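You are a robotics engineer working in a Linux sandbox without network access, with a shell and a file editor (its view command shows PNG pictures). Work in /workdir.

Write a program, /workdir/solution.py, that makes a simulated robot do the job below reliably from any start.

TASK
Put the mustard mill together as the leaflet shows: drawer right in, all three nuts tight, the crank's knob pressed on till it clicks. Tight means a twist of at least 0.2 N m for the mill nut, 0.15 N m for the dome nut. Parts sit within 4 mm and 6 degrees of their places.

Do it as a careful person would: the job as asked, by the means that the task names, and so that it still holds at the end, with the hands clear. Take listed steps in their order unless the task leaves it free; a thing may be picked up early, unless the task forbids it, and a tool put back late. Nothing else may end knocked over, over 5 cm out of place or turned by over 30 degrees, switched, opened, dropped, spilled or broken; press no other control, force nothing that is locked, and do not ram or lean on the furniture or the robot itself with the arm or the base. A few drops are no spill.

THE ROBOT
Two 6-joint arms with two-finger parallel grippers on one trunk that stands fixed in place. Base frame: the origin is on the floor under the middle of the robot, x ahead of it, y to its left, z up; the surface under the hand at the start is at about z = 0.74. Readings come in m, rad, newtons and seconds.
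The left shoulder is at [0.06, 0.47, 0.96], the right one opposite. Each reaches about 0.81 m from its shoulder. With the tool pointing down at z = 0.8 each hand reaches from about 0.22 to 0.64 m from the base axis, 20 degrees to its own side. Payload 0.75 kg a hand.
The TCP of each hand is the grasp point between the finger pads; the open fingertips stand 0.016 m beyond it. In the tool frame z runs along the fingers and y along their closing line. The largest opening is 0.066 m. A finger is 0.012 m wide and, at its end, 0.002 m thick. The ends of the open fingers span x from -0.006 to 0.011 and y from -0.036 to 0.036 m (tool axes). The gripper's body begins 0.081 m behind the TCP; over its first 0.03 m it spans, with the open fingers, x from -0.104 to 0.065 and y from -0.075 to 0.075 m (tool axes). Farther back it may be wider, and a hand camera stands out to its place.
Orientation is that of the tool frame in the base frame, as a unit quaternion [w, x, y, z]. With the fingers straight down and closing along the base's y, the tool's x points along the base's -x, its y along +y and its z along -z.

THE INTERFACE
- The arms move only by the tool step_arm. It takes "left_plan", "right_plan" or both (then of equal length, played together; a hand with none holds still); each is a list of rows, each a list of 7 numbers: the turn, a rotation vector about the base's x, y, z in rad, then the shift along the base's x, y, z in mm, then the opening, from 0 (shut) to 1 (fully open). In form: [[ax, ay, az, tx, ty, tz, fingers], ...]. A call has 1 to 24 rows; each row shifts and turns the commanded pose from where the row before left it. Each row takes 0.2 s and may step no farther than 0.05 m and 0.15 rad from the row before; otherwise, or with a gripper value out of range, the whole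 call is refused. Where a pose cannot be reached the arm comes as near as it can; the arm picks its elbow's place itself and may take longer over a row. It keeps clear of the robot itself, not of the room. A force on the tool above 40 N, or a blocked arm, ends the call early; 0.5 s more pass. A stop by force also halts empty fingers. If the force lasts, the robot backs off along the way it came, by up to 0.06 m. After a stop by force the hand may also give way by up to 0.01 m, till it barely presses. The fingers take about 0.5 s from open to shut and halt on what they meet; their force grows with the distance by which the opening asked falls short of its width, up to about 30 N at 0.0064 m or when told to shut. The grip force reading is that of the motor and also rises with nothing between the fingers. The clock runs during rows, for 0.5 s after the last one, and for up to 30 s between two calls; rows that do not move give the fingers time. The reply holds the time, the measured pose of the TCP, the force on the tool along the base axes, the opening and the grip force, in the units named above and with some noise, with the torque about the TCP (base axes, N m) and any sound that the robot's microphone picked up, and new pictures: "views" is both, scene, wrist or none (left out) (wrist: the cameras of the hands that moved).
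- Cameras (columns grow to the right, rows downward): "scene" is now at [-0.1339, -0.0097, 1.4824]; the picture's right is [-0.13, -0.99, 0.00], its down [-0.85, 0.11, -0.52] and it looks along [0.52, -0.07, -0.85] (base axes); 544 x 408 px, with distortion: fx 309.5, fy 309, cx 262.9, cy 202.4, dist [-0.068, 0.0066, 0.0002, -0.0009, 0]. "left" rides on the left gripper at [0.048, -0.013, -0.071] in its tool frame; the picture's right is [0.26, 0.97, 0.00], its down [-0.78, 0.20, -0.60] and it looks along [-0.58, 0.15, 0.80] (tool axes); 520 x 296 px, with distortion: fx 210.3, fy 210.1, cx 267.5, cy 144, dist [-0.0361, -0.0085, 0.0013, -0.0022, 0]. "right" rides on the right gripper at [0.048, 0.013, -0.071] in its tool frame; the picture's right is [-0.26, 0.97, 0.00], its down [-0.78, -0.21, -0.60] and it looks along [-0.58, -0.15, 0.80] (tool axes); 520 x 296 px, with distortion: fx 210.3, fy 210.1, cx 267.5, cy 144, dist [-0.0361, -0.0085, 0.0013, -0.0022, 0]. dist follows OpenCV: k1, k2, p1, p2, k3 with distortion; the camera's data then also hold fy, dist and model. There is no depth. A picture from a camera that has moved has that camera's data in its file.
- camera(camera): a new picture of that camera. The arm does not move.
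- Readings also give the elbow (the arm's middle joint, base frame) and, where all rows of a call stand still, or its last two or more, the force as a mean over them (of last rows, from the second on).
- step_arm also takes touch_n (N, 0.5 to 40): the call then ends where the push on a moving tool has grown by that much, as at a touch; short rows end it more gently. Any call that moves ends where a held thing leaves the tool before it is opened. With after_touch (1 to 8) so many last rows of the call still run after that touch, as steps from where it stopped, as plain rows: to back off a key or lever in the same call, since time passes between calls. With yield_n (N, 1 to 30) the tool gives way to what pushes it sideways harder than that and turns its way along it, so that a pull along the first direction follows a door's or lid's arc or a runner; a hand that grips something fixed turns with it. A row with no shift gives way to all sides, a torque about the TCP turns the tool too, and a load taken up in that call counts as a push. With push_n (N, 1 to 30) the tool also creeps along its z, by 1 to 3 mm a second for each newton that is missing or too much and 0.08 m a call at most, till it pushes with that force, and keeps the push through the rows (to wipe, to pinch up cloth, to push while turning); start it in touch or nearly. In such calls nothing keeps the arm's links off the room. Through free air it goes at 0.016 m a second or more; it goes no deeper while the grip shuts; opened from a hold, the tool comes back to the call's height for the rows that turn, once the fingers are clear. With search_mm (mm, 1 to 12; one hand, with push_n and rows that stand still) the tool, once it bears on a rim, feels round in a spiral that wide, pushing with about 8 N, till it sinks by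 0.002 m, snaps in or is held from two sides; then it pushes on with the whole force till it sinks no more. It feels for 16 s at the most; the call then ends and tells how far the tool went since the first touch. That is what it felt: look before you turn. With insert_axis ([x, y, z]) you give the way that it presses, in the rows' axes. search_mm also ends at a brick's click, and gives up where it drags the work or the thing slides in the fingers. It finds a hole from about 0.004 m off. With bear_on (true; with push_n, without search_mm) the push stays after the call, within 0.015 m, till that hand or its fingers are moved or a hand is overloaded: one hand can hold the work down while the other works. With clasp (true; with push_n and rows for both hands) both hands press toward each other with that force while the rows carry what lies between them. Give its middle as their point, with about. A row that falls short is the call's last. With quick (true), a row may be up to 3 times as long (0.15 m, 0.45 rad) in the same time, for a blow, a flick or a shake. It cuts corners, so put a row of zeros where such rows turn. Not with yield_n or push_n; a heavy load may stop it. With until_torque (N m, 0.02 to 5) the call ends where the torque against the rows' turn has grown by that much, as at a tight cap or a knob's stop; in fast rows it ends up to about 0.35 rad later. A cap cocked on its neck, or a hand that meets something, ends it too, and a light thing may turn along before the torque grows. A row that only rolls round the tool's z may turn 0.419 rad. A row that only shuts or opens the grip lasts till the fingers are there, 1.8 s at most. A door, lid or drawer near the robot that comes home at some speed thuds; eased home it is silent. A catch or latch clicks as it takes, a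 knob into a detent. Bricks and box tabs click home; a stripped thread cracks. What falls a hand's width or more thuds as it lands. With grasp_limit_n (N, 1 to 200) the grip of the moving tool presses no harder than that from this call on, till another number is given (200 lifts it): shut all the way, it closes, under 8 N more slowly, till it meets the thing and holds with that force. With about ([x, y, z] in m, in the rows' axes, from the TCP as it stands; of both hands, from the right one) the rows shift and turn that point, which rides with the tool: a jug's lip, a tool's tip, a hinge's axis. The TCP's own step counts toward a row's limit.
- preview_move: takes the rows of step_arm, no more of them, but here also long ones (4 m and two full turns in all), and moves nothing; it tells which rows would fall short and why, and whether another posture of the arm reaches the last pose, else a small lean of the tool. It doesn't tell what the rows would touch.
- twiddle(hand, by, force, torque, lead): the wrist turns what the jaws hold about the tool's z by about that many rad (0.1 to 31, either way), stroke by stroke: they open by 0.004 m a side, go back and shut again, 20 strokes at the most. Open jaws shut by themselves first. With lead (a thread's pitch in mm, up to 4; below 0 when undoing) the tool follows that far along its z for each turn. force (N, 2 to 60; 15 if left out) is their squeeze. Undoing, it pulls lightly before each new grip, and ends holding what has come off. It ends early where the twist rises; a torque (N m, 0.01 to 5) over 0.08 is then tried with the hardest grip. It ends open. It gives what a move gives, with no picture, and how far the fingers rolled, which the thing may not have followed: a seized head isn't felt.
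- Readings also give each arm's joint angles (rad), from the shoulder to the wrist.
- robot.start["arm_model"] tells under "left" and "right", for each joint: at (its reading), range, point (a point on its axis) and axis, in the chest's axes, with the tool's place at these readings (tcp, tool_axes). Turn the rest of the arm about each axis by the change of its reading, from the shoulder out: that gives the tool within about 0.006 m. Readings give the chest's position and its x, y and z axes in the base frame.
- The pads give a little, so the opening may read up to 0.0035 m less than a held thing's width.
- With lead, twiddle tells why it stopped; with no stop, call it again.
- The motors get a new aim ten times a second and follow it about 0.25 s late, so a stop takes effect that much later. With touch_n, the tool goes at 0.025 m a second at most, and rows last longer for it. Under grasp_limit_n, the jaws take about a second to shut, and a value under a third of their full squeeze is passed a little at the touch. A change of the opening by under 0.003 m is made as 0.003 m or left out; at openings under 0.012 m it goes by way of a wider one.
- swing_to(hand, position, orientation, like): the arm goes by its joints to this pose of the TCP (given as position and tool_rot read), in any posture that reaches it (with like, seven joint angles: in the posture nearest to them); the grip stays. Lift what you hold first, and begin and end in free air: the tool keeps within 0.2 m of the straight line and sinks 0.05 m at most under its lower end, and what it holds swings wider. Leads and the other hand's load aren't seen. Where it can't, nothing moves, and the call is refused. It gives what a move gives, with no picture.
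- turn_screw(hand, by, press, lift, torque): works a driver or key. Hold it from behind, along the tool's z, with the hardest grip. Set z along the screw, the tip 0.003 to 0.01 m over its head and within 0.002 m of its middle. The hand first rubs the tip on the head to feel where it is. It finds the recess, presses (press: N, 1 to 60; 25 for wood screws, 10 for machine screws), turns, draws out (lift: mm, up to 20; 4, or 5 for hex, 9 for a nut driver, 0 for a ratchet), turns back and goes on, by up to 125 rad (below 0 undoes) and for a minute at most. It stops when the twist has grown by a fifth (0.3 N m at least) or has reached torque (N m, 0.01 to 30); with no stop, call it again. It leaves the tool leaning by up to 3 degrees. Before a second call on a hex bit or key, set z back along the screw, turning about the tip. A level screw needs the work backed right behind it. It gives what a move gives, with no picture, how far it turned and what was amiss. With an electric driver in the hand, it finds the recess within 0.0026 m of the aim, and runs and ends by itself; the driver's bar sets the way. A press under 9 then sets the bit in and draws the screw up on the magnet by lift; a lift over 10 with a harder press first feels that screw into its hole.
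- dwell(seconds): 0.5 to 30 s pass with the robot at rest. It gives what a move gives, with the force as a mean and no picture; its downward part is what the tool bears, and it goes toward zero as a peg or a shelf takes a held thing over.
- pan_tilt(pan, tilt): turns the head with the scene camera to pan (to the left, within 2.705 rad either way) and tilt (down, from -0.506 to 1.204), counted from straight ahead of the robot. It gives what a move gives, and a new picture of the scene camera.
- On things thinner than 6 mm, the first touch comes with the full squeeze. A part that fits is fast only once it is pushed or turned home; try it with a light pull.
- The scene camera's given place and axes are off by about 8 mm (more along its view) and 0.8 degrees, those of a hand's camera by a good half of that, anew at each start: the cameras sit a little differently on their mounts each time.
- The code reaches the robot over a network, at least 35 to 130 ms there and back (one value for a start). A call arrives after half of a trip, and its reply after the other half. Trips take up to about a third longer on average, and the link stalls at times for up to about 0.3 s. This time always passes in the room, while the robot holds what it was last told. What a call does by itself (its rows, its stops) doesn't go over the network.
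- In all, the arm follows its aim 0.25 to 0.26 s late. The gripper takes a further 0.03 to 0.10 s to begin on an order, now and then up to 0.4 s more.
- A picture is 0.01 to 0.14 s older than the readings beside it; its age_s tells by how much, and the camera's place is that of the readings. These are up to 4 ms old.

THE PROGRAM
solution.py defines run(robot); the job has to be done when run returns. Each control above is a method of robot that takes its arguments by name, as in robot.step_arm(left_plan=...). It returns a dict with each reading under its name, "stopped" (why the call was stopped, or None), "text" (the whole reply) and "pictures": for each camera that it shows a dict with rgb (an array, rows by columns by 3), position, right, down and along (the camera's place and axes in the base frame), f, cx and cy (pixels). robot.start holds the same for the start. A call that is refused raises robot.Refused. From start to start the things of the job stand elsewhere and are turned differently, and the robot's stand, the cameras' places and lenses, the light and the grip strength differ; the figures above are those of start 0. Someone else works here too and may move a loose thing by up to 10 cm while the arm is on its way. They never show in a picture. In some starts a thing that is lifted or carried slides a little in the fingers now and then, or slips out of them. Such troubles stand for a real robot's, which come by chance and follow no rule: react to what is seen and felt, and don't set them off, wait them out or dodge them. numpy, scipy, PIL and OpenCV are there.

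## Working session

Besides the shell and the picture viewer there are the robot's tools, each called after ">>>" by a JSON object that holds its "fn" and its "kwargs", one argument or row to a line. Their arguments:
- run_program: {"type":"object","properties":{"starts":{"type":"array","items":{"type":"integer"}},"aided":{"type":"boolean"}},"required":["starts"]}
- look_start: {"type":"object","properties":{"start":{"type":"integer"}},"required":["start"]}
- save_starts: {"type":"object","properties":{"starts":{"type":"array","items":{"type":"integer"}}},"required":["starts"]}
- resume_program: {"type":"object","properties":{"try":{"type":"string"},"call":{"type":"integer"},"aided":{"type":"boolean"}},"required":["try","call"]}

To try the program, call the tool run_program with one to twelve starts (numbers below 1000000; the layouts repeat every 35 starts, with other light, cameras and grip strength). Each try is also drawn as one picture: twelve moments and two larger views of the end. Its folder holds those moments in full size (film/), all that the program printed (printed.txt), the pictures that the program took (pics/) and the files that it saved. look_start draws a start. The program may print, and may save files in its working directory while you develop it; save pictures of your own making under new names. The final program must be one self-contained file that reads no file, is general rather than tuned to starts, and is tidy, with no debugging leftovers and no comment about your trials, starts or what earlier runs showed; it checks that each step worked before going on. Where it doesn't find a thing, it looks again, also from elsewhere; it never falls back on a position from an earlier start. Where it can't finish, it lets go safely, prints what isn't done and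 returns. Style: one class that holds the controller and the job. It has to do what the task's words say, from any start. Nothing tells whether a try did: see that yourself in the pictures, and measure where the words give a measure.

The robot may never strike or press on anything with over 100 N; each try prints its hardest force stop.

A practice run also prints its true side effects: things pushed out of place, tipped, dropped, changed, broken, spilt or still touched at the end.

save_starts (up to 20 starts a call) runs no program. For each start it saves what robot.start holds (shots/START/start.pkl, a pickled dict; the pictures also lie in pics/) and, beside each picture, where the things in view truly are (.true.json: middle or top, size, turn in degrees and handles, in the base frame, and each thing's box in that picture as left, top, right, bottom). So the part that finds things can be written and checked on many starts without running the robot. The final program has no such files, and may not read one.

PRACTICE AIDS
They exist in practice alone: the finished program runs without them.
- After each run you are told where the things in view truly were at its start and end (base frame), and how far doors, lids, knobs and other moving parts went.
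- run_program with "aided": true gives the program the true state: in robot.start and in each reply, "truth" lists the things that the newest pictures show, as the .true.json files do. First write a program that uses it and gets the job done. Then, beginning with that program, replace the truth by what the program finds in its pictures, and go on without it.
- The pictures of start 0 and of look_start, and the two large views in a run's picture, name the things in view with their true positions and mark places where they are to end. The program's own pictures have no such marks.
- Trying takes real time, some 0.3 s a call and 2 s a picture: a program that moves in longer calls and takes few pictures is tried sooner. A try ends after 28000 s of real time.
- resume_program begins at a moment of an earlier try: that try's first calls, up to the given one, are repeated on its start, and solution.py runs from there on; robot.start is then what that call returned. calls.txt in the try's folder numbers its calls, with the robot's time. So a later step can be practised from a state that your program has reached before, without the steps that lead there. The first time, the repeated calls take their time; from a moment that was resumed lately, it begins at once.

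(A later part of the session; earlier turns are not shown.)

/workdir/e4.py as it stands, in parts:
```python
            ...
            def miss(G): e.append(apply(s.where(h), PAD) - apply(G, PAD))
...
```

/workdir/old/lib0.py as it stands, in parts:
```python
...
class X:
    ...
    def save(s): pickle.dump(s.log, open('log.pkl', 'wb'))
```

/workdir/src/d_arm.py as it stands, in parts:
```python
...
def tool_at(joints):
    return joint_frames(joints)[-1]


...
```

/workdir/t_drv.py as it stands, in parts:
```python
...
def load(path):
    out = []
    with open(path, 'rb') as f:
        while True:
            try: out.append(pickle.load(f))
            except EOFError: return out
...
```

```bash
cd /workdir && cat x_dev.py f1.py ev.sh fits.py
```

```text
import pickle, time, os, traceback, sys
np.set_printoptions(precision=1, suppress=True, linewidth=200)
TRUTH_NAMES = {'mill drawer': 'drawer', 'grinding ring': 'ring', 'grinding cone': 'cone', 'brass hopper': 'hopper', 'black pillar': 'pillar',
               'mill bridge': 'bridge', 'mill nut': 'mill nut', 'red crank': 'crank', 'dome nut': 'dome nut', 'crank knob': 'knob'}
LOG = open('log.txt', 'w')
DRV = open(LOG.name.replace('log.txt', 'drives.pkl'), 'wb')
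class Dev(MillAssembler):
    calls = 0; shots = 0; loud = 1; _all = []; _line = []; _dots = []; axis = None
    def __init__(s, robot):
        super().__init__(robot)
        body = [o for o in robot.start.get('truth', []) if o['name'] == 'mill body']
        if body: s.axis = np.array([body[0]['centre'][0] * 1000 + 28, body[0]['centre'][1] * 1000, 748])
    def say(s, *a):
        print(f'[{s.calls} {s.readings["clock"]:.0f}s]', *a, file=LOG, flush=True)
    def note(s, *a, truth=()):
        if a[0] == 'TROUBLE': a = (*a, [f'{f.name}:{f.lineno}' for f in traceback.extract_tb(a[1].__traceback__)[1:] if f.name not in ('call',)][:7])
        s.say(*a, *[str(s.true(n)).split('|')[0] for n in truth])
    def note_finds(s, name, finds):
        out = []
        for f in sorted(finds, key=lambda f: -f.score):
            if all((mismatch(kind_of(name), f.pose, g.pose) > (4, 6)).any() for g in out): out.append(f)
        s.say('FINDS', name, ' | '.join(f'{f.score:.2f} {apply(f.pose, kind_of(name).middle).round().astype(int)} t{angle_between(f.pose[:3, 2], Z):.0f} y{heading(f.pose[:3, 0 if f.pose[2, 2] > .9 else 2]):.0f}' for f in out[:3]), '||', str(s.true(name, out[0].pose)).split('|')[0].split(':')[-1] if out else '')
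    def call(s, control, **k):
        s.calls += 1
        r = super().call(control, **k)
        extra = {key: v for key, v in r.items() if not key.startswith(('left_', 'right_', 'chest', 'head', 'left joints', 'right joints')) and key not in ('clock', 'text', 'pictures', 'truth', 'taken', 'stops so far') and v}
        if extra: s.say('REPLY', extra)
        return r
    def snap(s, camera):
        s.shots += 1
        return super().snap(camera)
    def measure(s, camera, picture, name, but=()):
        out = super().measure(camera, picture, name, but); s._all.append(out[0])
        return out
    def observe(s, camera, picture, name, but=()):
        before = inverse(s.where(camera + ' camera')) @ s.where(name)
        around = s.scenery(camera, [name, *s.members(name, but)])
        shape = s.shape_of(name, but); s._all = []
        ok = super().observe(camera, picture, name, but); f = s._all[0]
        if len(s._all) > 1 and s._all[1].match > max(f.match + 0.1, 0.45 if name != 'mill' else 0.6): f = s._all[1]; s.say('JUMP', name, round(s._all[0].match, 2))
        mid = pose(kind_of(name).middle if name in s.parts else TOP * Z * (name == 'mill'))
        d = apart(before @ mid, f.view @ mid)
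        if f.count: s._line.append(f'{name}{"" if ok else "!"} {f.match:.2f}/{f.count:.0f} {d[0]:.1f}mm {d[1]:.1f}d')
        sm = visible_edges(picture, moved(shape, f.view), around)
        if len(sm.points):
            pl, w = edge_candidates(picture, sm, 2)
            s._dots.append((sm.pixels, (np.minimum(2 * w, 1) * np.exp(-.5 * (pl / .8) ** 2)).max(1)))
        s._pic = picture
        return ok
    def look(s, hand, *names):
        s._line = []; s._dots = []
        seen = super().look(hand, *names)
        s.say('look', hand[0], '; '.join(s._line))
        ok, png = cv2.imencode('.png', s._pic.rgb.astype(np.uint8))
        pickle.dump(dict(png=png, dots=s._dots, label='; '.join(s._line), lens=s._pic.lens, camera=s.view.camera, hands=tuple(s.view.hands), board=s.where('board'), leaflet=tuple(s.leaflet),
                         parts={n: s.where(n) for n in s.parts}, truth=s.readings.get('truth'), axis=s.axis), open(f'fit_{s.calls:04d}.pkl', 'wb'))
        return seen
    def checkpoint(s, tag):
        d = {k: v for k, v in s.__dict__.items() if k not in ('robot', '_pic', 'view', '_all', '_dots', '_line')}
        d['leaflet'] = tuple(s.leaflet); d['readings'] = {k: v for k, v in s.readings.items() if k != 'pictures'}
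        d['arms'] = {h: {**a.__dict__, 'way_back': a.way_back and tuple(a.way_back)} for h, a in s.arms.items()}
        pickle.dump(d, open(f'ck_{tag}.pkl', 'wb')); s.say('CHECKPOINT', tag, 'call', s.calls, 'shots', s.shots, 'cpu', round(time.process_time()))
    @classmethod
    def restore(cls, robot, path):
        s = cls.__new__(cls); s.__dict__.update(pickle.load(open(path, 'rb'))); s.leaflet = Shape(*s.leaflet); s.robot = robot
        s.arms = {h: SimpleNamespace(**{**a, 'way_back': a['way_back'] and Step(*a['way_back'])}) for h, a in s.arms.items()}
        s.readings.update(robot.start); s.resumed = True
        return s
    resumed = False
    def find_mill(s):
        if not s.resumed: super().find_mill(); s.say('MILL', inverse(s.where('base'))[:3, 3], s.axis); s.checkpoint('mill')
    def find_parts(s):
        n = s.calls; super().find_parts()
        if s.calls > n: s.checkpoint(f'found{s.calls}')
    def true(s, name, m=None):
        if s.axis is None: return None
        want = [k for k, v in TRUTH_NAMES.items() if v == name.rstrip(' 12')][0]
        m = s.lie_of(name) if m is None else m; c = apply(m, kind_of(name).middle)
        os_ = [(np.array(o['centre']) * 1000 - s.axis, o) for o in s.readings.get('truth', []) + (s.robot.start.get('truth', []) if not s.fitted and not s.tried else []) if o['name'] == want]
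        if not os_: return None
        p, o = min(os_, key=lambda a: np.linalg.norm(a[0] - c))
        return f'{name}: true {p} yaw {o["yaw"]} tilt {o["tilt"]} | believed {c} tilt {angle_between(m[:3, 2], Z):.1f} yaw {heading(m[:3, 0]):.0f}'
    def inspect(s, name):
        s.say('INSPECT', name); return super().inspect(name)
    def move(s, c):
        T = c.seat @ kind_of(c.name).holds[c.number].tool; P = s.where(c.name) @ c.taken
        s.say('PLAN', c.name, c.hand, c.step.on, c.seat[:3, 3], f'cost {c.cost:.1f} pick az {heading(P[:3, 2]):.0f} lean {angle_between(P[:3, 2], -Z):.0f} place az {heading(T[:3, 2]):.0f} lean {angle_between(T[:3, 2], -Z):.0f}')
        super().move(c); s.say('MOVED', s.true(c.name), np.array(s.shortfall(c.name))); s.checkpoint(f'moved{s.calls}')
    def lift(s, hand):
        s.say('width', s.width(hand)); super().lift(hand)
    def secure(s, name):
        super().secure(name); s.checkpoint(name.replace(' ', ''))
    def point_crank(s):
        super().point_crank(); s.say('POINTED', s.true('crank')); s.checkpoint(f'pointed{s.calls}')
    def post(s, hand, target, *a, **k):
        ok = super().post(hand, target, *a, **k); T = s.where(hand)
        s.say('post', ok, hand, f'az {heading(T[:3, 2]):.0f} lean {angle_between(T[:3, 2], -Z):.0f} back {np.linalg.norm(T[:3, 3] - target):.0f}'); return ok
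    def pass_gate(s, name, seat, step, gate, *a):
        n = s.calls; super().pass_gate(name, seat, step, gate, *a); s.say('PASSED', name, round(gate), 'calls', s.calls - n)
    def slide(s, hand, tool, *a, **k):
        super().slide(hand, tool, *a, **k)
        n = s.arms[hand].load
        if n: s.say('   at', s.where(n)[:3, 3], 'miss', s.where(n)[:3, 3] - (tool @ s.poses[n])[:3, 3], f'tilt {angle_between(s.where(n)[:3, 2], Z):.1f} yaw {heading(s.where(n)[:3, 0]):.1f}', 'F', np.array(s.readings[hand + '_force']))
    def drive(s, hand, path, free=True, force=(0, 0, 0)):
        arm = s.arms[hand]; q0, a0 = arm.joints.copy(), arm.aim.copy()
        super().drive(hand, path, free, force)
        pickle.dump(dict(call=s.calls, hand=hand, q0=q0, aim0=a0, wanted=np.array(path[-1]), rows=len(path), aim=arm.aim, q=arm.joints.copy(), sides=arm.sides.copy(), free=free,
                         load=arm.load, F=s.readings[hand + '_force'], T=s.readings[hand + '_ft_torque'], width=s.width(hand)), DRV); DRV.flush()
    def set_opening(s, hand, opening):
        n = s.calls; super().set_opening(hand, opening)
        if s.calls > n + 1 or not opening and not 21.5 < s.width(hand) < 26.2: s.say('opening', opening, 'calls', s.calls - n, 'width', round(s.width(hand), 1), 'force', s.readings[hand + '_gripper_force'])
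def run(robot):
    s = Dev(robot)
    try: s.assemble()
    except Exception: traceback.print_exc(file=sys.stdout, limit=-3)
    print('calls', s.calls, 'cpu', round(time.process_time()))
# usage: ev.sh run [pattern]   main events
grep -h "${2:-PLAN\|TROUBLE\|MOVED\|REPLY\|LEAD\|PRESS\|POINTED\|friction}" runs/$1/log.txt | sed 's/  */ /g; s/\[ /[/g; s/; the commanded pose is now the measured one//; s/ believed / b /; s/stopped in row/row/' | cut -c1-${3:-170}
# usage: fits.py run n1 n2 ... [-s scale] [-c cols] [-z x0,y0,x1,y1]
exec(open('/workdir/dev.py').read())
a=sys.argv[1:]; opt={'-s':'1.3','-c':'2','-z':None}
for k in opt:
    if k in a: i=a.index(k); opt[k]=a[i+1]; del a[i:i+2]
raw='-r' in a
if raw: a.remove('-r')
d=sorted(glob.glob(f'/workdir/runs/{a[0]}*'))[0]; ims=[]
for n in a[1:]:
    if ':' in n: r,n=n.split(':'); d=sorted(glob.glob(f'/workdir/runs/{r}*'))[0]
    D=pickle.load(open(f'{d}/fit_{int(n):04d}.pkl','rb')); rgb,dots,label=cv2.imdecode(D['png'],1),D['dots'] or [(np.zeros((0,2)),np.zeros(0))],D['label']
    px=np.concatenate([p for p,f in dots]); f=np.concatenate([f for p,f in dots])
    if raw: px=px[:0]
    crop=None if opt['-z'] is None else tuple(map(int,opt['-z'].split(',')))
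    ims.append(draw(Picture(rgb.astype(np.float32),None,None,None),px,s=float(opt['-s']),cols=[(0,255*min(1,2*x),255*min(1,2-2*x)) for x in f],crop=crop,flip=rgb.shape[0]<300,label=n+' '+label))
sheet(ims,int(opt['-c']))
```

```bash
cd /workdir && cat t_drv.py t_trim.py; grep -l "grip missed" runs/041_*/log.txt; grep -h "grip missed" runs/041_*/log.txt | cut -c1-200; ls runs/041_start46 | head -30
```

```text
import pickle, sys, glob, numpy as np
exec(''.join(open(f'src/{n}.py').read() for n in ('a_geom', 'b_fit', 'c0_hand', 'd_arm')))
np.set_printoptions(precision=1, suppress=True, linewidth=220)
def load(path):
    out = []
    with open(path, 'rb') as f:
        while True:
            try: out.append(pickle.load(f))
            except EOFError: return out
if __name__ == '__main__':
    D = load(sys.argv[1]); a, b = int(sys.argv[2]), int(sys.argv[3])
    for d in D[a:b]:
        qa = joints_for(d['aim'], d['q']); qa0 = joints_for(d['aim0'], d['q0'])
        sag, band = joint_play(joint_frames(d['q']), 0)
        f = lambda v: ' '.join(f'{x*1000:6.1f}' for x in v[:5])
        miss = tool_at(d['q'])[:3, 3] - tool_at(d['wanted'])[:3, 3]
        print(d['call'], d['hand'][0], f'{d["rows"]:2d}', 'want', f(d['wanted'] - d['q0']), '| daim', f(qa - qa0), '| dq', f(d['q'] - d['q0']), '| aim-q+sag', f(qa - d['q'] + sag), '| band', f(band) if d['rows'] > 6 else '', miss)
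from t_drv import *
for st in sys.argv[1:]:
    cks = sorted((pickle.load(open(p, 'rb')) for p in glob.glob(f'runs/{st}/ck_*.pkl')), key=lambda d: d.get('calls', 0))
    print(st)
    for d in cks[::2]:
        out = []
        for hand in HANDS:
            a = d['arms'][hand]; q = a['joints']; t = a['trim']
            out.append(' '.join(f'{x*1000:4.0f}' for x in t) + f' {tool_at(q + t)[:3, 3] - tool_at(q)[:3, 3]} {vector_of(tool_at(q + t)[:3, :3] @ tool_at(q)[:3, :3].T) * 1000}')
        print(f'{d["calls"]:5d}', f'{out[0]:75s}', '|', out[1])
runs/041_start39/log.txt
runs/041_start40/log.txt
runs/041_start45/log.txt
runs/041_start46/log.txt
runs/041_start47/log.txt
runs/041_start48/log.txt
runs/041_start49/log.txt
runs/041_start50/log.txt
runs/041_start55/log.txt
runs/041_start65/log.txt
[1272 2057s] TROUBLE the grip missed the dome nut ['put_on:1870', 'secure:2030', 'secure:1854', 'tighten:1590', 'grip:1218']
[1151 1913s] TROUBLE the grip missed the dome nut ['put_on:1870', 'secure:2030', 'secure:1854', 'tighten:1590', 'grip:1218']
[852 1440s] TROUBLE the grip missed the mill nut 2 ['put_on:1870', 'secure:2030', 'secure:1851', 'tighten:1590', 'grip:1218']
[753 1282s] TROUBLE the grip missed the mill nut 1 ['put_on:1870', 'secure:2030', 'secure:1851', 'tighten:1590', 'grip:1218']
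[1278 2266s] TROUBLE the grip missed the dome nut ['put_on:1870', 'secure:2030', 'secure:1854', 'tighten:1590', 'grip:1218']
[815 1390s] TROUBLE the grip missed the mill nut 2 ['put_on:1870', 'secure:2030', 'secure:1851', 'tighten:1590', 'grip:1218']
[766 1374s] TROUBLE the grip missed the mill nut 2 ['put_on:1870', 'secure:2030', 'secure:1851', 'tighten:1590', 'grip:1218']
[923 1634s] TROUBLE the grip missed the mill nut 2 ['put_on:1870', 'secure:2030', 'secure:1851', 'tighten:1590', 'grip:1218']
[1007 1578s] TROUBLE the grip missed the mill nut 2 ['put_on:1870', 'secure:2030', 'secure:1851', 'tighten:1590', 'grip:1218']
[467 840s] TROUBLE the grip missed the mill nut 1 ['put_on:1870', 'secure:2030', 'secure:1851', 'tighten:1590', 'grip:1218']
[967 1619s] TROUBLE the grip missed the crank ['put_on:1877', 'move:2026', 'move:1518', 'pick:1428', 'grip:1218']
[969 1789s] TROUBLE the grip missed the mill nut 2 ['put_on:1870', 'secure:2030', 'secure:1851', 'tighten:1590', 'grip:1218']
[601 1134s] TROUBLE the grip missed the mill nut 1 ['put_on:1870', 'secure:2030', 'secure:1851', 'tighten:1590', 'grip:1218']
[1178 2020s] TROUBLE the grip missed the crank ['put_on:1877', 'move:2026', 'move:1518', 'pick:1428', 'grip:1218']
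calls.txt
ck_bridge.pkl
ck_cone.pkl
ck_crank.pkl
ck_drawer.pkl
ck_found1236.pkl
ck_found76.pkl
ck_found791.pkl
ck_hopper.pkl
ck_mill.pkl
ck_millnut1.pkl
ck_millnut2.pkl
ck_moved1028.pkl
ck_moved116.pkl
ck_moved151.pkl
ck_moved181.pkl
ck_moved229.pkl
ck_moved250.pkl
ck_moved284.pkl
ck_moved313.pkl
ck_moved333.pkl
ck_moved364.pkl
ck_moved386.pkl
ck_moved422.pkl
ck_moved453.pkl
ck_moved687.pkl
ck_moved94.pkl
ck_moved956.pkl
ck_moved995.pkl
ck_pillar1.pkl
```

```bash
cd /workdir && for s in 45:852 46:753 49:923 55:1007 65:601; do st=${s%:*}; n=${s#*:}; echo "== $st"; grep -n "^\[$n " runs/041_start$st/log.txt | head -1 | cut -d: -f1 | while read l; do sed -n "$((l-9)),$((l))p" runs/041_start$st/log.txt | cut -c1-220; done; done; sed -n 845,853p runs/041_start45/calls.txt | cut -c1-250
```

```text
== 45
[821 1399s] STROKE 1700 gap 2.08 [9]  mill nut 2: true [  3.  45. 143.] yaw -168.0 tilt 0 
[823 1400s] look l left 0.93/147 0.2mm 0.1d; mill 0.62/307 0.7mm 0.4d; mill nut 2 0.72/86 0.3mm 0.1d
[825 1405s] look l left 0.95/147 0.1mm 0.0d; mill 0.74/270 0.7mm 0.2d; mill nut 2 0.81/87 0.3mm 0.1d
[831 1414s] STROKE 1800 gap 1.75 [2]  mill nut 2: true [  3.  45. 143.] yaw 93.0 tilt 0 
[833 1415s] look l left 0.93/147 0.2mm 0.1d; mill 0.59/306 0.9mm 0.5d; mill nut 2 0.71/86 0.3mm 0.1d
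[835 1419s] look l left 0.92/147 0.2mm 0.0d; mill 0.72/257 0.7mm 0.1d; mill nut 2 0.78/80 0.2mm 0.1d
[841 1429s] STROKE 1900 gap 1.41 [-10]  mill nut 2: true [  3.  45. 143.] yaw -9.0 tilt 0 
[843 1429s] look l left 0.93/147 0.2mm 0.1d; mill 0.62/301 0.6mm 0.4d; mill nut 2 0.74/86 0.2mm 0.1d
[845 1434s] look l left 0.94/147 0.1mm 0.1d; mill 0.75/270 0.6mm 0.3d; mill nut 2 0.78/86 0.1mm 0.1d
[852 1440s] TROUBLE the grip missed the mill nut 2 ['put_on:1870', 'secure:2030', 'secure:1851', 'tighten:1590', 'grip:1218']
== 46
[720 1229s] STROKE 140 gap 7.06 [12]  mill nut 1: true [  0.  54. 148.] yaw -163.0 tilt 0 
[722 1230s] look r right 0.87/146 0.1mm 0.1d; mill 0.62/603 1.6mm 0.2d; mill nut 1 0.68/96 0.1mm 0.1d
[724 1236s] look r right 0.95/127 0.1mm 0.1d; mill 0.61/318 1.1mm 0.5d; board 0.96/15 0.3mm 0.1d; mill nut 1 0.65/94 0.1mm 0.0d
[731 1248s] STROKE 280 gap 6.56 [17]  mill nut 1: true [ -1.  55. 148.] yaw 47.0 tilt 0 
[733 1249s] look r right 0.85/146 0.2mm 0.1d; mill 0.64/597 1.9mm 0.4d; mill nut 1 0.72/96 0.3mm 0.1d
[735 1255s] look r right 0.93/130 0.1mm 0.1d; mill 0.60/328 0.8mm 1.1d; board 0.90/14 0.7mm 0.2d; mill nut 1 0.66/92 0.3mm 0.1d
[742 1268s] STROKE 420 gap 6.06 [10]  mill nut 1: true [ -1.  55. 147.] yaw -104.0 tilt 0 
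[744 1269s] look r right 0.91/146 0.1mm 0.1d; mill 0.66/594 1.8mm 0.4d; mill nut 1 0.73/97 0.2mm 0.1d
[746 1274s] look r right 0.94/124 0.1mm 0.1d; mill 0.60/356 1.2mm 0.9d; board! 0.87/11 0.3mm 0.2d; mill nut 1 0.69/91 0.4mm 0.1d
[753 1282s] TROUBLE the grip missed the mill nut 1 ['put_on:1870', 'secure:2030', 'secure:1851', 'tighten:1590', 'grip:1218']
== 49
== 55
[998 1860s] REPLY {'stops so far': '1, the hardest at 41 N'}
[999 1860s] look l left 0.90/146 0.0mm 0.0d; mill 0.72/335 2.6mm 0.7d; board 0.89/33 1.0mm 0.4d
[1000 1864s] REPLY {'stops so far': '1, the hardest at 41 N'}
[1001 1864s] look l left 0.92/146 0.1mm 0.0d; mill 0.73/685 3.8mm 0.9d; board! 0.76/5 0.2mm 0.1d
[1002 1869s] REPLY {'stops so far': '1, the hardest at 41 N'}
[1003 1872s] REPLY {'stops so far': '1, the hardest at 41 N'}
[1004 1875s] REPLY {'stops so far': '1, the hardest at 41 N'}
[1005 1875s] look r right 0.90/151 0.1mm 0.1d; mill 0.71/678 2.2mm 0.8d; board! 0.92/11 0.0mm 0.0d
[1006 1879s] REPLY {'stops so far': '1, the hardest at 41 N'}
[1007 1879s] look r right 0.91/151 0.1mm 0.1d; mill 0.71/492 3.2mm 1.1d; board 0.89/35 0.7mm 0.6d
== 65
[568 1077s] look r right 0.86/145 0.3mm 0.1d; mill 0.59/410 0.9mm 0.3d; mill nut 1 0.66/78 0.6mm 0.4d
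[568 1077s] MOVED mill nut 1: true [  0. -54. 149.] yaw 146.0 tilt 0 | believed [  2.  -54.  149.3] tilt 1.3 yaw 44 [-0.2  2.3]
[568 1077s] CHECKPOINT moved568 call 568 shots 170 cpu 156
[572 1092s] look r right 0.85/143 0.2mm 0.1d; mill 0.62/338 0.5mm 0.4d; mill nut 1 0.63/79 1.9mm 0.4d
[581 1105s] friction right 45 105 -20 0.16405709517125983
[583 1109s] look r right 0.89/143 0.2mm 0.1d; mill 0.64/311 0.5mm 0.4d; board! 0.53/3 0.3mm 0.1d; mill nut 1 0.66/90 0.7mm 0.1d
[590 1121s] STROKE 0 gap 7.81 [7]  mill nut 1: true [  0. -54. 149.] yaw 23.0 tilt 0 
[592 1122s] look r right 0.85/146 0.3mm 0.1d; mill 0.67/284 3.1mm 1.3d; mill nut 1 0.71/84 0.8mm 0.1d
[594 1126s] look r right 0.88/142 0.2mm 0.1d; mill 0.61/332 3.2mm 0.7d; mill nut 1 0.65/88 0.6mm 0.3d
[601 1134s] TROUBLE the grip missed the mill nut 1 ['put_on:1870', 'secure:2030', 'secure:1851', 'tighten:1590', 'grip:1218']
845 1434.0 s camera
846 1435.0 s step_arm
847 1435.7 s step_arm
848 1436.5 s step_arm
849 1437.5 s step_arm
850 1438.4 s step_arm
851 1439.2 s step_arm
852 1440.0 s step_arm
853 1441.8 s step_arm
```

```bash
cd /workdir && cat > /tmp/gm.py <<'E'
import sys; sys.path.insert(0,'/workdir')
from t_drv import *
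import re
for st in (39,40,45,46,47,48,49,50,55,65):
    D = load(f'runs/041_start{st}/drives.pkl')
    for l in open(f'runs/041_start{st}/log.txt'):
        if 'grip missed' in l and 'nut' in l:
            n = int(re.match(r'\[(\d+)', l)[1])
            print('==', st, n)
            for d in D:
                if n - 9 <= d['call'] <= n + 1:
                    T = tool_at(d['q']); W = tool_at(d['wanted'])
                    print(d['call'], d['hand'][0], d['rows'], 'miss(tool)', W[:3,:3].T @ (T[:3,3]-W[:3,3]), 'aim-q (tool)', T[:3,:3].T @ (d['aim'][:3,3]-T[:3,3]), 'F', np.array(d['F']), 'w', round(d['width'],1))
E
python3 /tmp/gm.py
```

```text
Traceback (most recent call last):
  File "/tmp/gm.py", line 5, in <module>
    D = load(f'runs/041_start{st}/drives.pkl')
  File "/workdir/t_drv.py", line 6, in load
    with open(path, 'rb') as f:
         ~~~~^^^^^^^^^^^^
FileNotFoundError: [Errno 2] No such file or directory: 'runs/041_start39/drives.pkl'
```

```bash
cd /workdir && cp solution.py old/solution_f4.py && cat > solution.py <<'E'
from PIL import Image
def run(robot):
    print(robot.start['text'][:1500])
    for cam in ('right', 'left'):
        Image.fromarray(robot.camera(camera=cam)['pictures'][cam]['rgb']).save(f'dbg_{cam}.png')
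E
sed -n 592,603p runs/041_start65/calls.txt
```

```text
592 1121.7 s camera
593 1126.1 s step_arm
594 1126.2 s camera
595 1128.0 s step_arm
596 1129.0 s step_arm
597 1130.3 s step_arm
598 1131.3 s step_arm
599 1132.3 s step_arm
600 1133.2 s step_arm
601 1134.0 s step_arm
602 1134.8 s swing_to
603 1135.7 s swing_to
```

>>> {"fn": "resume_program", "kwargs": {
  "try": "041_start65",
  "call": 601,
  "aided": true
}}

```text
start 65: the program ran to its end; ended at 1134 s after 2 calls; force stops 0; side effects: none; picture: runs/047_start65/film.png
truly, at the start (base frame, m): mill drawer middle [0.414, 0.133, 0.766], turned -90.0 degrees; grinding ring middle [0.363, 0.005, 0.761], turned -41.0 degrees; grinding cone middle [0.377, -0.078, 0.809], turned 70.0 degrees; brass hopper middle [0.575, 0.148, 0.773], turned -90.0 degrees; black pillar middle [0.714, -0.278, 0.769], turned -116.0 degrees; black pillar middle [0.668, -0.176, 0.765], turned -16.0 degrees; mill bridge middle [0.51, 0.273, 0.76], turned -90.0 degrees; red crank middle [0.431, 0.244, 0.768], turned -60.0 degrees; mill nut middle [0.541, -0.26, 0.755], turned -159.0 degrees; mill nut middle [0.507, -0.334, 0.755], turned -169.0 degrees; dome nut middle [0.417, -0.158, 0.757], turned 136.0 degrees; crank knob middle [0.372, -0.313, 0.761], turned 1.0 degrees; mill work board middle [0.49, -0.017, 0.752], turned -90.0 degrees; mill body middle [0.532, -0.017, 0.821], turned -90.0 degrees
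truly, at the end (base frame, m): mill drawer middle [0.536, -0.018, 0.778], turned -90.0 degrees; grinding ring middle [0.56, -0.017, 0.82], turned 49.0 degrees; grinding cone middle [0.56, -0.017, 0.86], turned -38.0 degrees; brass hopper middle [0.56, -0.018, 0.84], turned -133.0 degrees; black pillar middle [0.56, -0.071, 0.844], turned -31.0 degrees; black pillar middle [0.56, 0.036, 0.844], turned -119.0 degrees; mill bridge middle [0.56, -0.018, 0.878], turned -91.0 degrees; red crank middle [0.431, 0.244, 0.768], turned -60.0 degrees; mill nut middle [0.541, -0.26, 0.755], turned -159.0 degrees; mill nut middle [0.56, -0.071, 0.897], turned 23.0 degrees; dome nut middle [0.417, -0.158, 0.757], turned 136.0 degrees; crank knob middle [0.372, -0.313, 0.761], turned 1.0 degrees; mill body middle [0.532, -0.017, 0.821], turned -90.0 degrees; mill work board middle [0.49, -0.017, 0.752], turned -90.0 degrees; mustard mill leaflet middle [0.784, 0.031, 0.873], turned -93.0 degrees
clock: 1134.0
left_position: [0.2946, 0.4697, 1.1024]
left_tool_rot: [0.118, -0.006, 0.993, 0.001]
left_force: [0.1, -0.2, -0.4]
left_mean force: [0.9, 0.29, 0.12]
left_ft_torque: [0.02, -0.01, -0.07]
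left_gripper_width: 0.0656
left_gripper_force: 0.1
left_joint angles: [0.003, -0.557, 0.0, 1.96, -0.003, 1.503, 0.016]
left_elbow: [-0.0478, 0.47, 1.2459]
right_position: [0.5587, -0.0664, 0.9179]
right_tool_rot: [-0.248, 0.742, -0.562, -0.269]
right_force: [12.6, 6.7, -2.0]
right_mean force: [12.77, 7.17, -1.75]
right_ft_torque: [-0.04, -0.02, -0.15]
right_gripper_width: 0.0
right_gripper_force: 16.6
right_joint angles: [0.476, 1.035, 0.0, 0.529, 0.724, 1.375, -1.442]
right_elbow: [0.316, -0.338, 1.0617]
right joints allow a turn about the tool's z of: [4.363, -1.571]
chest position: [-0.0, -0.0, 0.9599]
chest axes: [[1.0, 0.0, 0.0], [0.0, 1.0, 0.0], [0.0, 0.0, 1.0]]
head pan, tilt: [-0.101, 0.85]
```

```bash
cd /workdir && python3 - <<'E'
from PIL import Image
import glob
a=Image.open('runs/047_start65/dbg_right.png')
import pickle,cv2
ims=[Image.fromarray(cv2.imdecode(pickle.load(open(f'runs/041_start65/fit_{n:04d}.pkl','rb'))['png'],1)) for n in (583,592,594)]+[a]
W=Image.new('RGB',(520*2*3//2,296*2*3//2))
for i,m in enumerate(ims): W.paste(m.rotate(180).resize((780,444)),(i%2*780,i//2*444))
W.save('pics/m.png')
E
```

```text
(no output)
```

View /workdir/pics/m.png

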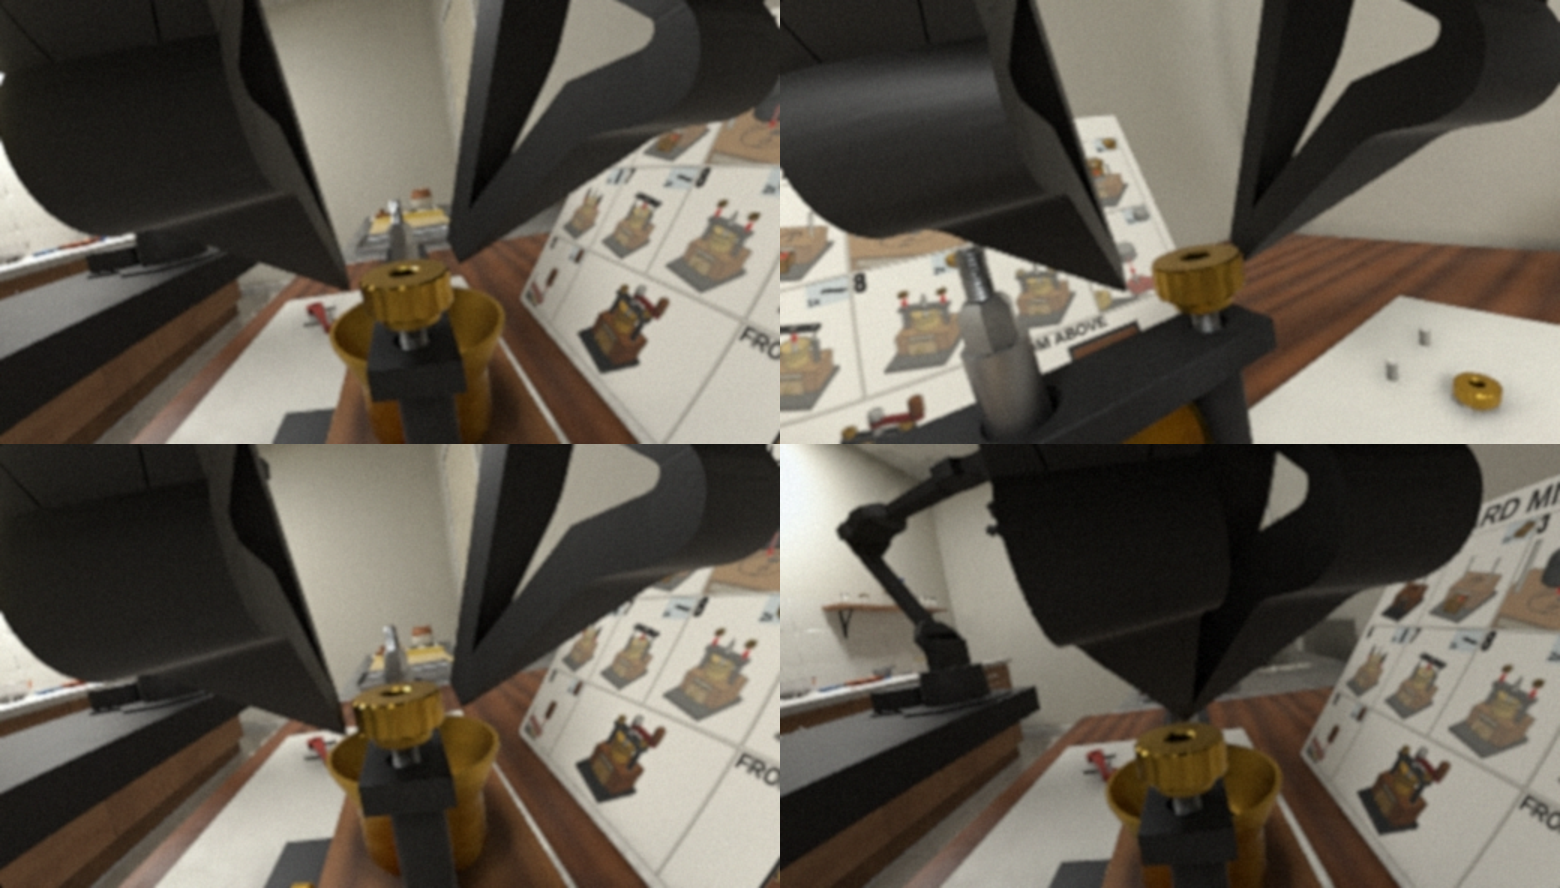

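```bash
cd /workdir && for d in runs/037_* runs/041_*; do echo "== $d"; awk '/PLAN crank.* mill /{p=1} p&&/PLAN|PASSED|TROUBLE|MOVED|JUMP crank|thud/{print} /MOVED|TROUBLE/{p=0}' $d/log.txt | sed 's/  */ /g' | cut -c1-150; done 2>&1 | grep -v "stops so far" | head -150
```

```text
== runs/037_start0
[902 1507s] PLAN crank left mill [ 0. 0. 153.2] cost 6.6 pick az 106 lean 45 place az -50 lean 45
[931 1558s] PASSED crank 9 calls 9
[937 1563s] MOVED crank: true [-21. 33. 160.] yaw 122.0 tilt 13 | believed [-22.1 33. 160.7] tilt 13.2 yaw 122 [3.4 0.4]
== runs/037_start1
[892 1500s] PLAN crank left mill [ 0. 0. 153.2] cost 7.0 pick az 25 lean 45 place az -50 lean 45
[905 1516s] TROUBLE the left arm stopped in stopped in row 3 (left hand): the held thing left the tool; the commanded pose is now the measured one ['p
[926 1569s] PLAN crank left mill [ 0. 0. 153.2] cost 8.0 pick az 40 lean 46 place az -50 lean 45
[965 1631s] PASSED crank 9 calls 16
[971 1636s] MOVED crank: true [-28. 30. 161.] yaw 134.0 tilt 9 | believed [-27.4 29.5 161.9] tilt 9.8 yaw 134 [2. 0.1]
== runs/037_start16
[914 1561s] PLAN crank right mill [ 0. 0. 153.2] cost 2.8 pick az 111 lean 2 place az 0 lean 0
[944 1606s] PASSED crank 9 calls 6
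[950 1611s] MOVED crank: true [-31. 21. 166.] yaw 150.0 tilt 0 | believed [-31.4 19.5 166.8] tilt 1.0 yaw 150 [1. 1.3]
== runs/037_start2
[943 1636s] PLAN crank left mill [ 0. 0. 153.2] cost 6.0 pick az -166 lean 46 place az -50 lean 52
[973 1694s] PASSED crank 9 calls 9
[979 1700s] MOVED crank: true [-25. 33. 161.] yaw 129.0 tilt 9 | believed [-24.8 30.6 161.9] tilt 9.4 yaw 129 [1.9 0.9]
== runs/037_start20
== runs/037_start21
[992 1641s] PLAN crank left mill [ 0. 0. 153.2] cost 6.8 pick az 60 lean 50 place az -50 lean 52
[1023 1691s] PASSED crank 9 calls 9
[1029 1696s] MOVED crank: true [-21. 34. 160.] yaw 124.0 tilt 12 | believed [-22.1 33.7 161.2] tilt 12.4 yaw 123 [3.3 1.1]
== runs/037_start26
[1024 1746s] PLAN crank left mill [ 0. 0. 153.2] cost 7.1 pick az -10 lean 51 place az -50 lean 52
[1052 1787s] PASSED crank 9 calls 6
[1058 1792s] MOVED crank: true [-24. 28. 161.] yaw 132.0 tilt 9 | believed [-24. 27.6 161.9] tilt 8.8 yaw 131 [1.6 1.1]
== runs/037_start30
== runs/037_start32
[822 1422s] PLAN crank left mill [ 0. 0. 153.2] cost 4.3 pick az 48 lean 30 place az -50 lean 25
[840 1451s] JUMP crank 0.7
[853 1472s] PASSED crank 9 calls 9
[859 1478s] MOVED crank: true [-23. 35. 159.] yaw 125.0 tilt 16 | believed [-25.4 33.7 168.7] tilt 3.5 yaw 127 [4.1 2.7]
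[859 1478s] PLAN crank left mill [ 0. 0. 153.2] cost 1.0 pick az -49 lean 38 place az -50 lean 35
[868 1494s] TROUBLE the crank is not where it was ['put_on:1861', 'move:2009', 'move:1507', 'pick:1418']
[914 1615s] PLAN crank left mill [ 0. 0. 153.2] cost 2.5 pick az -56 lean 38 place az -50 lean 25
[943 1651s] PASSED crank 9 calls 6
[949 1657s] MOVED crank: true [-23. 33. 161.] yaw 127.0 tilt 9 | believed [-23.6 32.2 167.2] tilt 2.0 yaw 128 [1.9 1.1]
== runs/037_start6
[958 1676s] PLAN crank left mill [ 0. 0. 153.2] cost 3.3 pick az 93 lean 45 place az -60 lean 52
[986 1722s] PASSED crank 9 calls 6
[992 1727s] MOVED crank: true [-22. 32. 164.] yaw 122.0 tilt 3 | believed [-22.4 34.4 165.1] tilt 2.8 yaw 122 [0.6 1.2]
== runs/037_start7
[835 1478s] PLAN crank left mill [ 0. 0. 153.2] cost 6.4 pick az -145 lean 52 place az -30 lean 52
[867 1539s] PASSED crank 9 calls 9
[873 1544s] MOVED crank: true [-31. 22. 159.] yaw 142.0 tilt 16 | believed [-30.8 22.7 159.8] tilt 16.3 yaw 142 [4.6 1.1]
[873 1544s] PLAN crank left mill [ 0. 0. 153.2] cost 2.0 pick az -38 lean 51 place az -50 lean 35
[902 1594s] PASSED crank 9 calls 9
[908 1599s] MOVED crank: true [-20. 32. 160.] yaw 122.0 tilt 12 | believed [-20. 31.9 162.2] tilt 10.7 yaw 122 [3.1 0.6]
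== runs/037_start8
[879 1400s] PLAN crank left mill [ 0. 0. 153.2] cost 5.3 pick az -90 lean 45 place az -50 lean 45
[895 1432s] JUMP crank 0.62
[908 1452s] PASSED crank 9 calls 9
[914 1457s] MOVED crank: true [-22. 33. 161.] yaw 124.0 tilt 10 | believed [-22. 32.8 161.3] tilt 10.5 yaw 124 [2. 0.5]
== runs/041_start38
== runs/041_start39
[1168 1896s] PLAN crank left mill [ 0. 0. 153.2] cost 7.2 pick az 63 lean 44 place az -40 lean 45
[1202 1951s] PASSED crank 9 calls 9
[1208 1956s] MOVED crank: true [-26. 29. 161.] yaw 135.0 tilt 9 | believed [-26.2 29.9 161.9] tilt 9.1 yaw 135 [1.7 0.8]
== runs/041_start40
[960 1623s] PLAN crank left mill [ 0. 0. 153.2] cost 4.3 pick az -91 lean 43 place az -50 lean 45
[997 1676s] JUMP crank 0.4
[1003 1692s] PASSED crank 9 calls 19
[1009 1698s] MOVED crank: true [-27. 33. 164.] yaw 133.0 tilt 14 | believed [-26.4 32.8 164.6] tilt 13.7 yaw 132 [7.6 0.7]
[1009 1698s] PLAN crank left mill [ 0. 0. 153.2] cost 5.8 pick az -48 lean 49 place az -50 lean 35
[1042 1750s] PASSED crank 9 calls 9
[1048 1756s] MOVED crank: true [-24. 34. 161.] yaw 130.0 tilt 9 | believed [-24.6 34.2 162.1] tilt 9.0 yaw 130 [1.8 0.9]
== runs/041_start44
[887 1510s] PLAN crank left mill [ 0. 0. 153.2] cost 7.5 pick az -132 lean 42 place az -50 lean 35
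[912 1547s] PASSED crank 9 calls 6
[918 1553s] MOVED crank: true [-23. 34. 161.] yaw 133.0 tilt 9 | believed [-23.8 33.5 161.8] tilt 9.1 yaw 132 [1.6 0.2]
== runs/041_start45
[985 1654s] PLAN crank left mill [ 0. 0. 153.2] cost 5.2 pick az -88 lean 45 place az -40 lean 45
[1012 1705s] PASSED crank 9 calls 9
[1018 1710s] MOVED crank: true [-24. 24. 161.] yaw 125.0 tilt 9 | believed [-23.9 23.5 161.9] tilt 9.3 yaw 124 [1.9 1. ]
== runs/041_start46
[956 1642s] PLAN crank right mill [ 0. 0. 153.2] cost 4.5 pick az 174 lean 2 place az 0 lean 0
[989 1698s] PASSED crank 9 calls 9
[995 1704s] MOVED crank: true [-33. 28. 159.] yaw 141.0 tilt 16 | believed [-31.9 26.4 160. ] tilt 16.5 yaw 141 [4.9 0.4]
== runs/041_start47
[1079 1835s] PLAN crank right mill [ 0. 0. 153.2] cost 4.4 pick az 104 lean 2 place az 0 lean 0
[1106 1879s] PASSED crank 9 calls 6
[1112 1884s] MOVED crank: true [-38. 18. 163.] yaw 155.0 tilt 14 | believed [-36.3 16.9 164.3] tilt 14.4 yaw 155 [7.7 1.5]
[1112 1884s] PLAN crank left mill [ 0. 0. 153.2] cost 4.7 pick az -26 lean 66 place az -50 lean 52
[1140 1936s] PASSED crank 9 calls 9
[1146 1942s] MOVED crank: true [-102. 14. 24.] yaw 87.0 tilt 90 | believed [-26. 29.6 172.8] tilt 2.1 yaw 130 [6.3 0.2]
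== runs/041_start48
[1016 1809s] PLAN crank left mill [ 0. 0. 153.2] cost 2.6 pick az -170 lean 39 place az -60 lean 45
[1048 1855s] PASSED crank 9 calls 6
[1054 1860s] MOVED crank: true [-14. 49. 163.] yaw 120.0 tilt 15 | believed [-15. 48.8 164. ] tilt 14.6 yaw 120 [7.5 0.9]
[1054 1860s] PLAN crank left mill [ 0. 0. 153.2] cost 2.6 pick az -68 lean 66 place az -50 lean 52
[1085 1910s] TROUBLE the left arm stopped in row 16 (left hand): the held thing left the tool; the commanded pose is now the measured one ['put_on:187
== runs/041_start49
[1100 1738s] PLAN crank left mill [ 0. 0. 153.2] cost 4.7 pick az 72 lean 43 place az -60 lean 45
[1117 1772s] JUMP crank 0.62
[1128 1781s] PASSED crank 9 calls 6
[1134 1786s] MOVED crank: true [-21. 52. 161.] yaw 132.0 tilt 9 | believed [-21.5 52.4 162.3] tilt 8.9 yaw 132 [2. 0.5]
== runs/041_start50
[952 1597s] PLAN crank left mill [ 0. 0. 153.2] cost 3.8 pick az -37 lean 52 place az -50 lean 52
[967 1619s] TROUBLE the grip missed the crank ['put_on:1877', 'move:2026', 'move:1518', 'pick:1428', 'grip:1218']
[990 1678s] PLAN crank left mill [ 0. 0. 153.2] cost 4.3 pick az -37 lean 45 place az -50 lean 45
[1023 1732s] PASSED crank 9 calls 16
[1026 1735s] REPLY {'heard': 'thud'}
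[1029 1737s] MOVED crank: true [-179. 68. 13.] yaw 40.0 tilt 0 | believed [-22.6 28.9 161.1] tilt 13.4 yaw 133 [2.4 1.6]
== runs/041_start55
[1102 2032s] PLAN crank right mill [ 0. 0. 153.2] cost 2.5 pick az 138 lean 1 place az 0 lean 0
[1118 2058s] JUMP crank 0.68
[1122 2070s] JUMP crank 0.66
[1134 2089s] PASSED crank 9 calls 9
[1140 2094s] MOVED crank: true [-29. 28. 165.] yaw 144.0 tilt 13 | believed [-31. 26.2 164.8] tilt 12.9 yaw 144 [7. 0.6]
[1140 2094s] PLAN crank right mill [ 0. 0. 153.2] cost 0.6 pick az 95 lean 4 place az 110 lean 15
[1167 2148s] PASSED crank 9 calls 9
[1173 2153s] MOVED crank: true [ -6. 43. 165.] yaw 103.0 tilt 10 | believed [ -7.4 40.8 165.7] tilt 10.4 yaw 103 [5.8 1.1]
== runs/041_start65
[1162 1995s] PLAN crank left mill [ 0. 0. 153.2] cost 7.4 pick az 112 lean 35 place az -40 lean 35
[1178 2020s] TROUBLE the grip missed the crank ['put_on:1877', 'move:2026', 'move:1518', 'pick:1428', 'grip:1218']
[1199 2064s] PLAN crank left mill [ 0. 0. 153.2] cost 8.4 pick az 120 lean 35 place az -40 lean 35
[1231 2112s] PASSED crank 9 calls 6
[1237 2117s] MOVED crank: true [-30. 26. 161.] yaw 140.0 tilt 9 | believed [-29.8 25.9 161.8] tilt 9.0 yaw 141 [1.6 0.9]
```

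```bash
cd /workdir; cat f2.py; cat t_dry.py; cat t_plan.py; cat t_ck.py; for s in 40 47 48 50 55; do grep "CHECKPOINT millnut" runs/041_start$s/log.txt | tr '\n' ' '; echo; done
```

```text
def run(robot):
    s = Dev(robot); hand='right'
    s.take_command(hand); s.travel(hand); s.take_command(hand)
    rng=np.random.default_rng(1); out=[]; aim=s.arms[hand].aim
    while len(out)<260:
        q=rng.uniform((-0.5,-0.8,2.0,-1.3,-1.2,-2.9),(1.6,0.9,3.05,1.3,2.0,2.9)); T=tool_at(q); p=T[:3,3]+SHOULDERS[hand]
        if not(755<p[2]<1050 and angle_between(T[:3,2],-Z)<65 and p[0]>195): continue
        row=[*vector_of(T[:3,:3]@aim[:3,:3].T),*(T[:3,3]-aim[:3,3]),1.0]
        try: r=robot.preview_move(right_plan=[[float(x) for x in row]])['text']
        except Exception as e: r='EXC '+str(e)
        out.append((q,r))
    pickle.dump(out,open('sweep.pkl','wb')); print(out[0][1][:400])
import sys; ks=list(map(int,sys.argv[1:])); sys.argv[0]='y'; exec(open('/workdir/t_plan.py').read())
Dev0=Dev
class Refused(Exception): pass
R.Refused=Refused
class Dev(Dev0):
    ev=None; worst=0; rows=0
    def say(s,*a):
        if a[0] in ('TROUBLE',) and len([e for e in s.ev if 'TROUBLE' in e])<2: s.ev.append(' '.join(map(str,(*a,s.unsure))))
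        if a[0]=='friction': s.ev.append(f'arc {a[1][0]}{a[2]}:{a[3]-a[4]}')
        if a[0]=='LEAD': s.ev.append(f'lead {a[1][0][0]}{a[1][1]},{a[1][2]}:{a[2]:.0f}/{a[3]}')
        if a[0]=='PRESS': s.ev.append(f'press {a[2][0]}{a[3]}:{a[1]:.1f}')
        if a[0]=='post' and not a[1]: s.ev.append('nopost '+str(s.unsure))
    def checkpoint(s,t): pass
    def find_mill(s): pass
    def find_parts(s):
        for n in PARTS: s.parts.add(n)
    def take_command(s,h): pass
    def drive(s,hand,path,free=True,force=(0,0,0)):
        s.arms[hand].joints=np.array(path[-1]); s.poses[hand+' joints']=tool_at(path[-1]); s.rows+=len(path)
        for q in path:
            if ((q<LIMITS[:,0])|(q>LIMITS[:,1])).any(): s.ev.append(f'LIMIT {s.unsure} {q}'); break
        if force[2]<-10: s.sounds.append('snap')
        s.readings['stopped']=None
    def set_opening(s,hand,o):
        s.arms[hand].opening=o; s.readings[hand+'_gripper_width']=min(o,66)/1000
    def grip(s,hand,name,w): s.set_opening(hand,w)
    def look(s,hand,*names): return {s.arms[hand].load,'mill',*names}
    def twist_after(s,hand,name,tools):
        s.follow(hand,tools); 
        if s.width(hand)>30: return 0
        s.poses[name][2,3]=THREADS[sort_of(name)][0]; return 1
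for k in ks:
    t0=time.time(); s=setup(k); s.ev=[]
    import io
    b=io.StringIO()
    with contextlib.redirect_stdout(b): s.assemble()
    print(k,s.axis[:2].astype(int),s.rows,'|'.join(s.ev),f'{time.time()-t0:.0f}s',b.getvalue().replace('The mustard mill is put together.','OK').strip().split('\n')[-1][:100],flush=True)
import sys,pickle,time,glob,json
exec(open('/workdir/solution.py').read().replace("open('log.txt', 'w')","open('/dev/null','w')"))
class R: pass
def setup(k):
    r=R(); r.start=pickle.load(open(f'shots/{k}/start.pkl','rb'))
    T=json.load(open(glob.glob(f'shots/{k}/pics/*scene.true.json')[0])); T=T if isinstance(T,list) else T['things']
    r.start['truth']=T; s=Dev(r); s.believe('base','board',pose(-s.axis),np.eye(6))
    for o in T:
        c=np.array(o['centre'])*1000-s.axis
        if 'leaflet' in o['name']: s.leaflet=moved(LEAFLET,pose(c*(1,1,0),turn(Z,o['yaw']+90)))
        if o['name'] not in TRUTH_NAMES: continue
        name=TRUTH_NAMES[o['name']]
        if name in ('pillar','mill nut'): name+=' 2' if name+' 1' in s.parts else ' 1'
        Rm=turn(Z,o['yaw']+(90 if name in ('drawer','bridge') else 0)); opts=[Rm]; K=kind_of(name)
        if o['tilt']>30: opts=[Rm@turn(X,o['tilt'])]
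        elif o['tilt']: opts=[Rm@turn(a,g*o['tilt']) for a in (Y,X) for g in (-1,1)]
        gs=[pose(c,q)@pose(-K.middle) for q in opts]
        s.parts.add(name); s.believe(name,'board',max(gs,key=lambda g:min(apply(g,K.skin)[:,2].min(),gap(FIXTURES,apply(g,K.skin)))),np.eye(6))
    for h in HANDS: s.arms[h].joints=PARKED.copy(); s.poses[h+' joints']=tool_at(PARKED)
    return s
if sys.argv[0].endswith('t_plan.py'):
  for k in map(int,sys.argv[1:]):
    s=setup(k); out=[]; t0=time.time()
    for sort in STEPS:
        for i in range(7):
            names=[n for n in PARTS if sort_of(n)==sort and n not in s.fitted and n in s.parts]
            if not names: break
            c=cheapest(s.plan(n) for n in names)
            if not c: out.append(sort+':NONE'); name=names[0]; m=s.step_for(name).seats[0]; fin=True
            else:
                name,m,fin=c.name,c.seat,c.step.on!='board'
                out.append(f'{name[:2]}:{c.hand[0]}{c.cost:.0f}'+('' if fin else f'>({m[0,3]:.0f},{m[1,3]:.0f})'))
            if fin and sort=='mill nut': m=raised(m,NUT_Z-m[2,3])
            s.believe(name,None,m,np.eye(6))
            if fin: s.fitted.append(name)
        if sort=='dome nut': s.believe('crank',None,pose(CRANK_Z*Z,turn(Z,270)),np.eye(6))
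    print(k,s.axis[:2].astype(int),' '.join(out),f'{time.time()-t0:.0f}s',flush=True)
import sys; _a=sys.argv; sys.argv=['t_dry.py']; exec(open('/workdir/t_dry.py').read()); sys.argv=_a
def load(path):
    r=R(); r.start={}; s=Dev.restore(r,path); s.ev=[]; return s
[682 1193s] CHECKPOINT millnut2 call 682 shots 175 cpu 126 [940 1594s] CHECKPOINT millnut1 call 940 shots 229 cpu 154 
[738 1258s] CHECKPOINT millnut1 call 738 shots 176 cpu 138 [1061 1806s] CHECKPOINT millnut2 call 1061 shots 237 cpu 188 
[590 1051s] CHECKPOINT millnut1 call 590 shots 146 cpu 121 [1016 1809s] CHECKPOINT millnut2 call 1016 shots 238 cpu 197 
[687 1220s] CHECKPOINT millnut1 call 687 shots 190 cpu 131 [952 1597s] CHECKPOINT millnut2 call 952 shots 244 cpu 152 
[793 1492s] CHECKPOINT millnut1 call 793 shots 202 cpu 167 [1080 1997s] CHECKPOINT millnut2 call 1080 shots 261 cpu 212 
```

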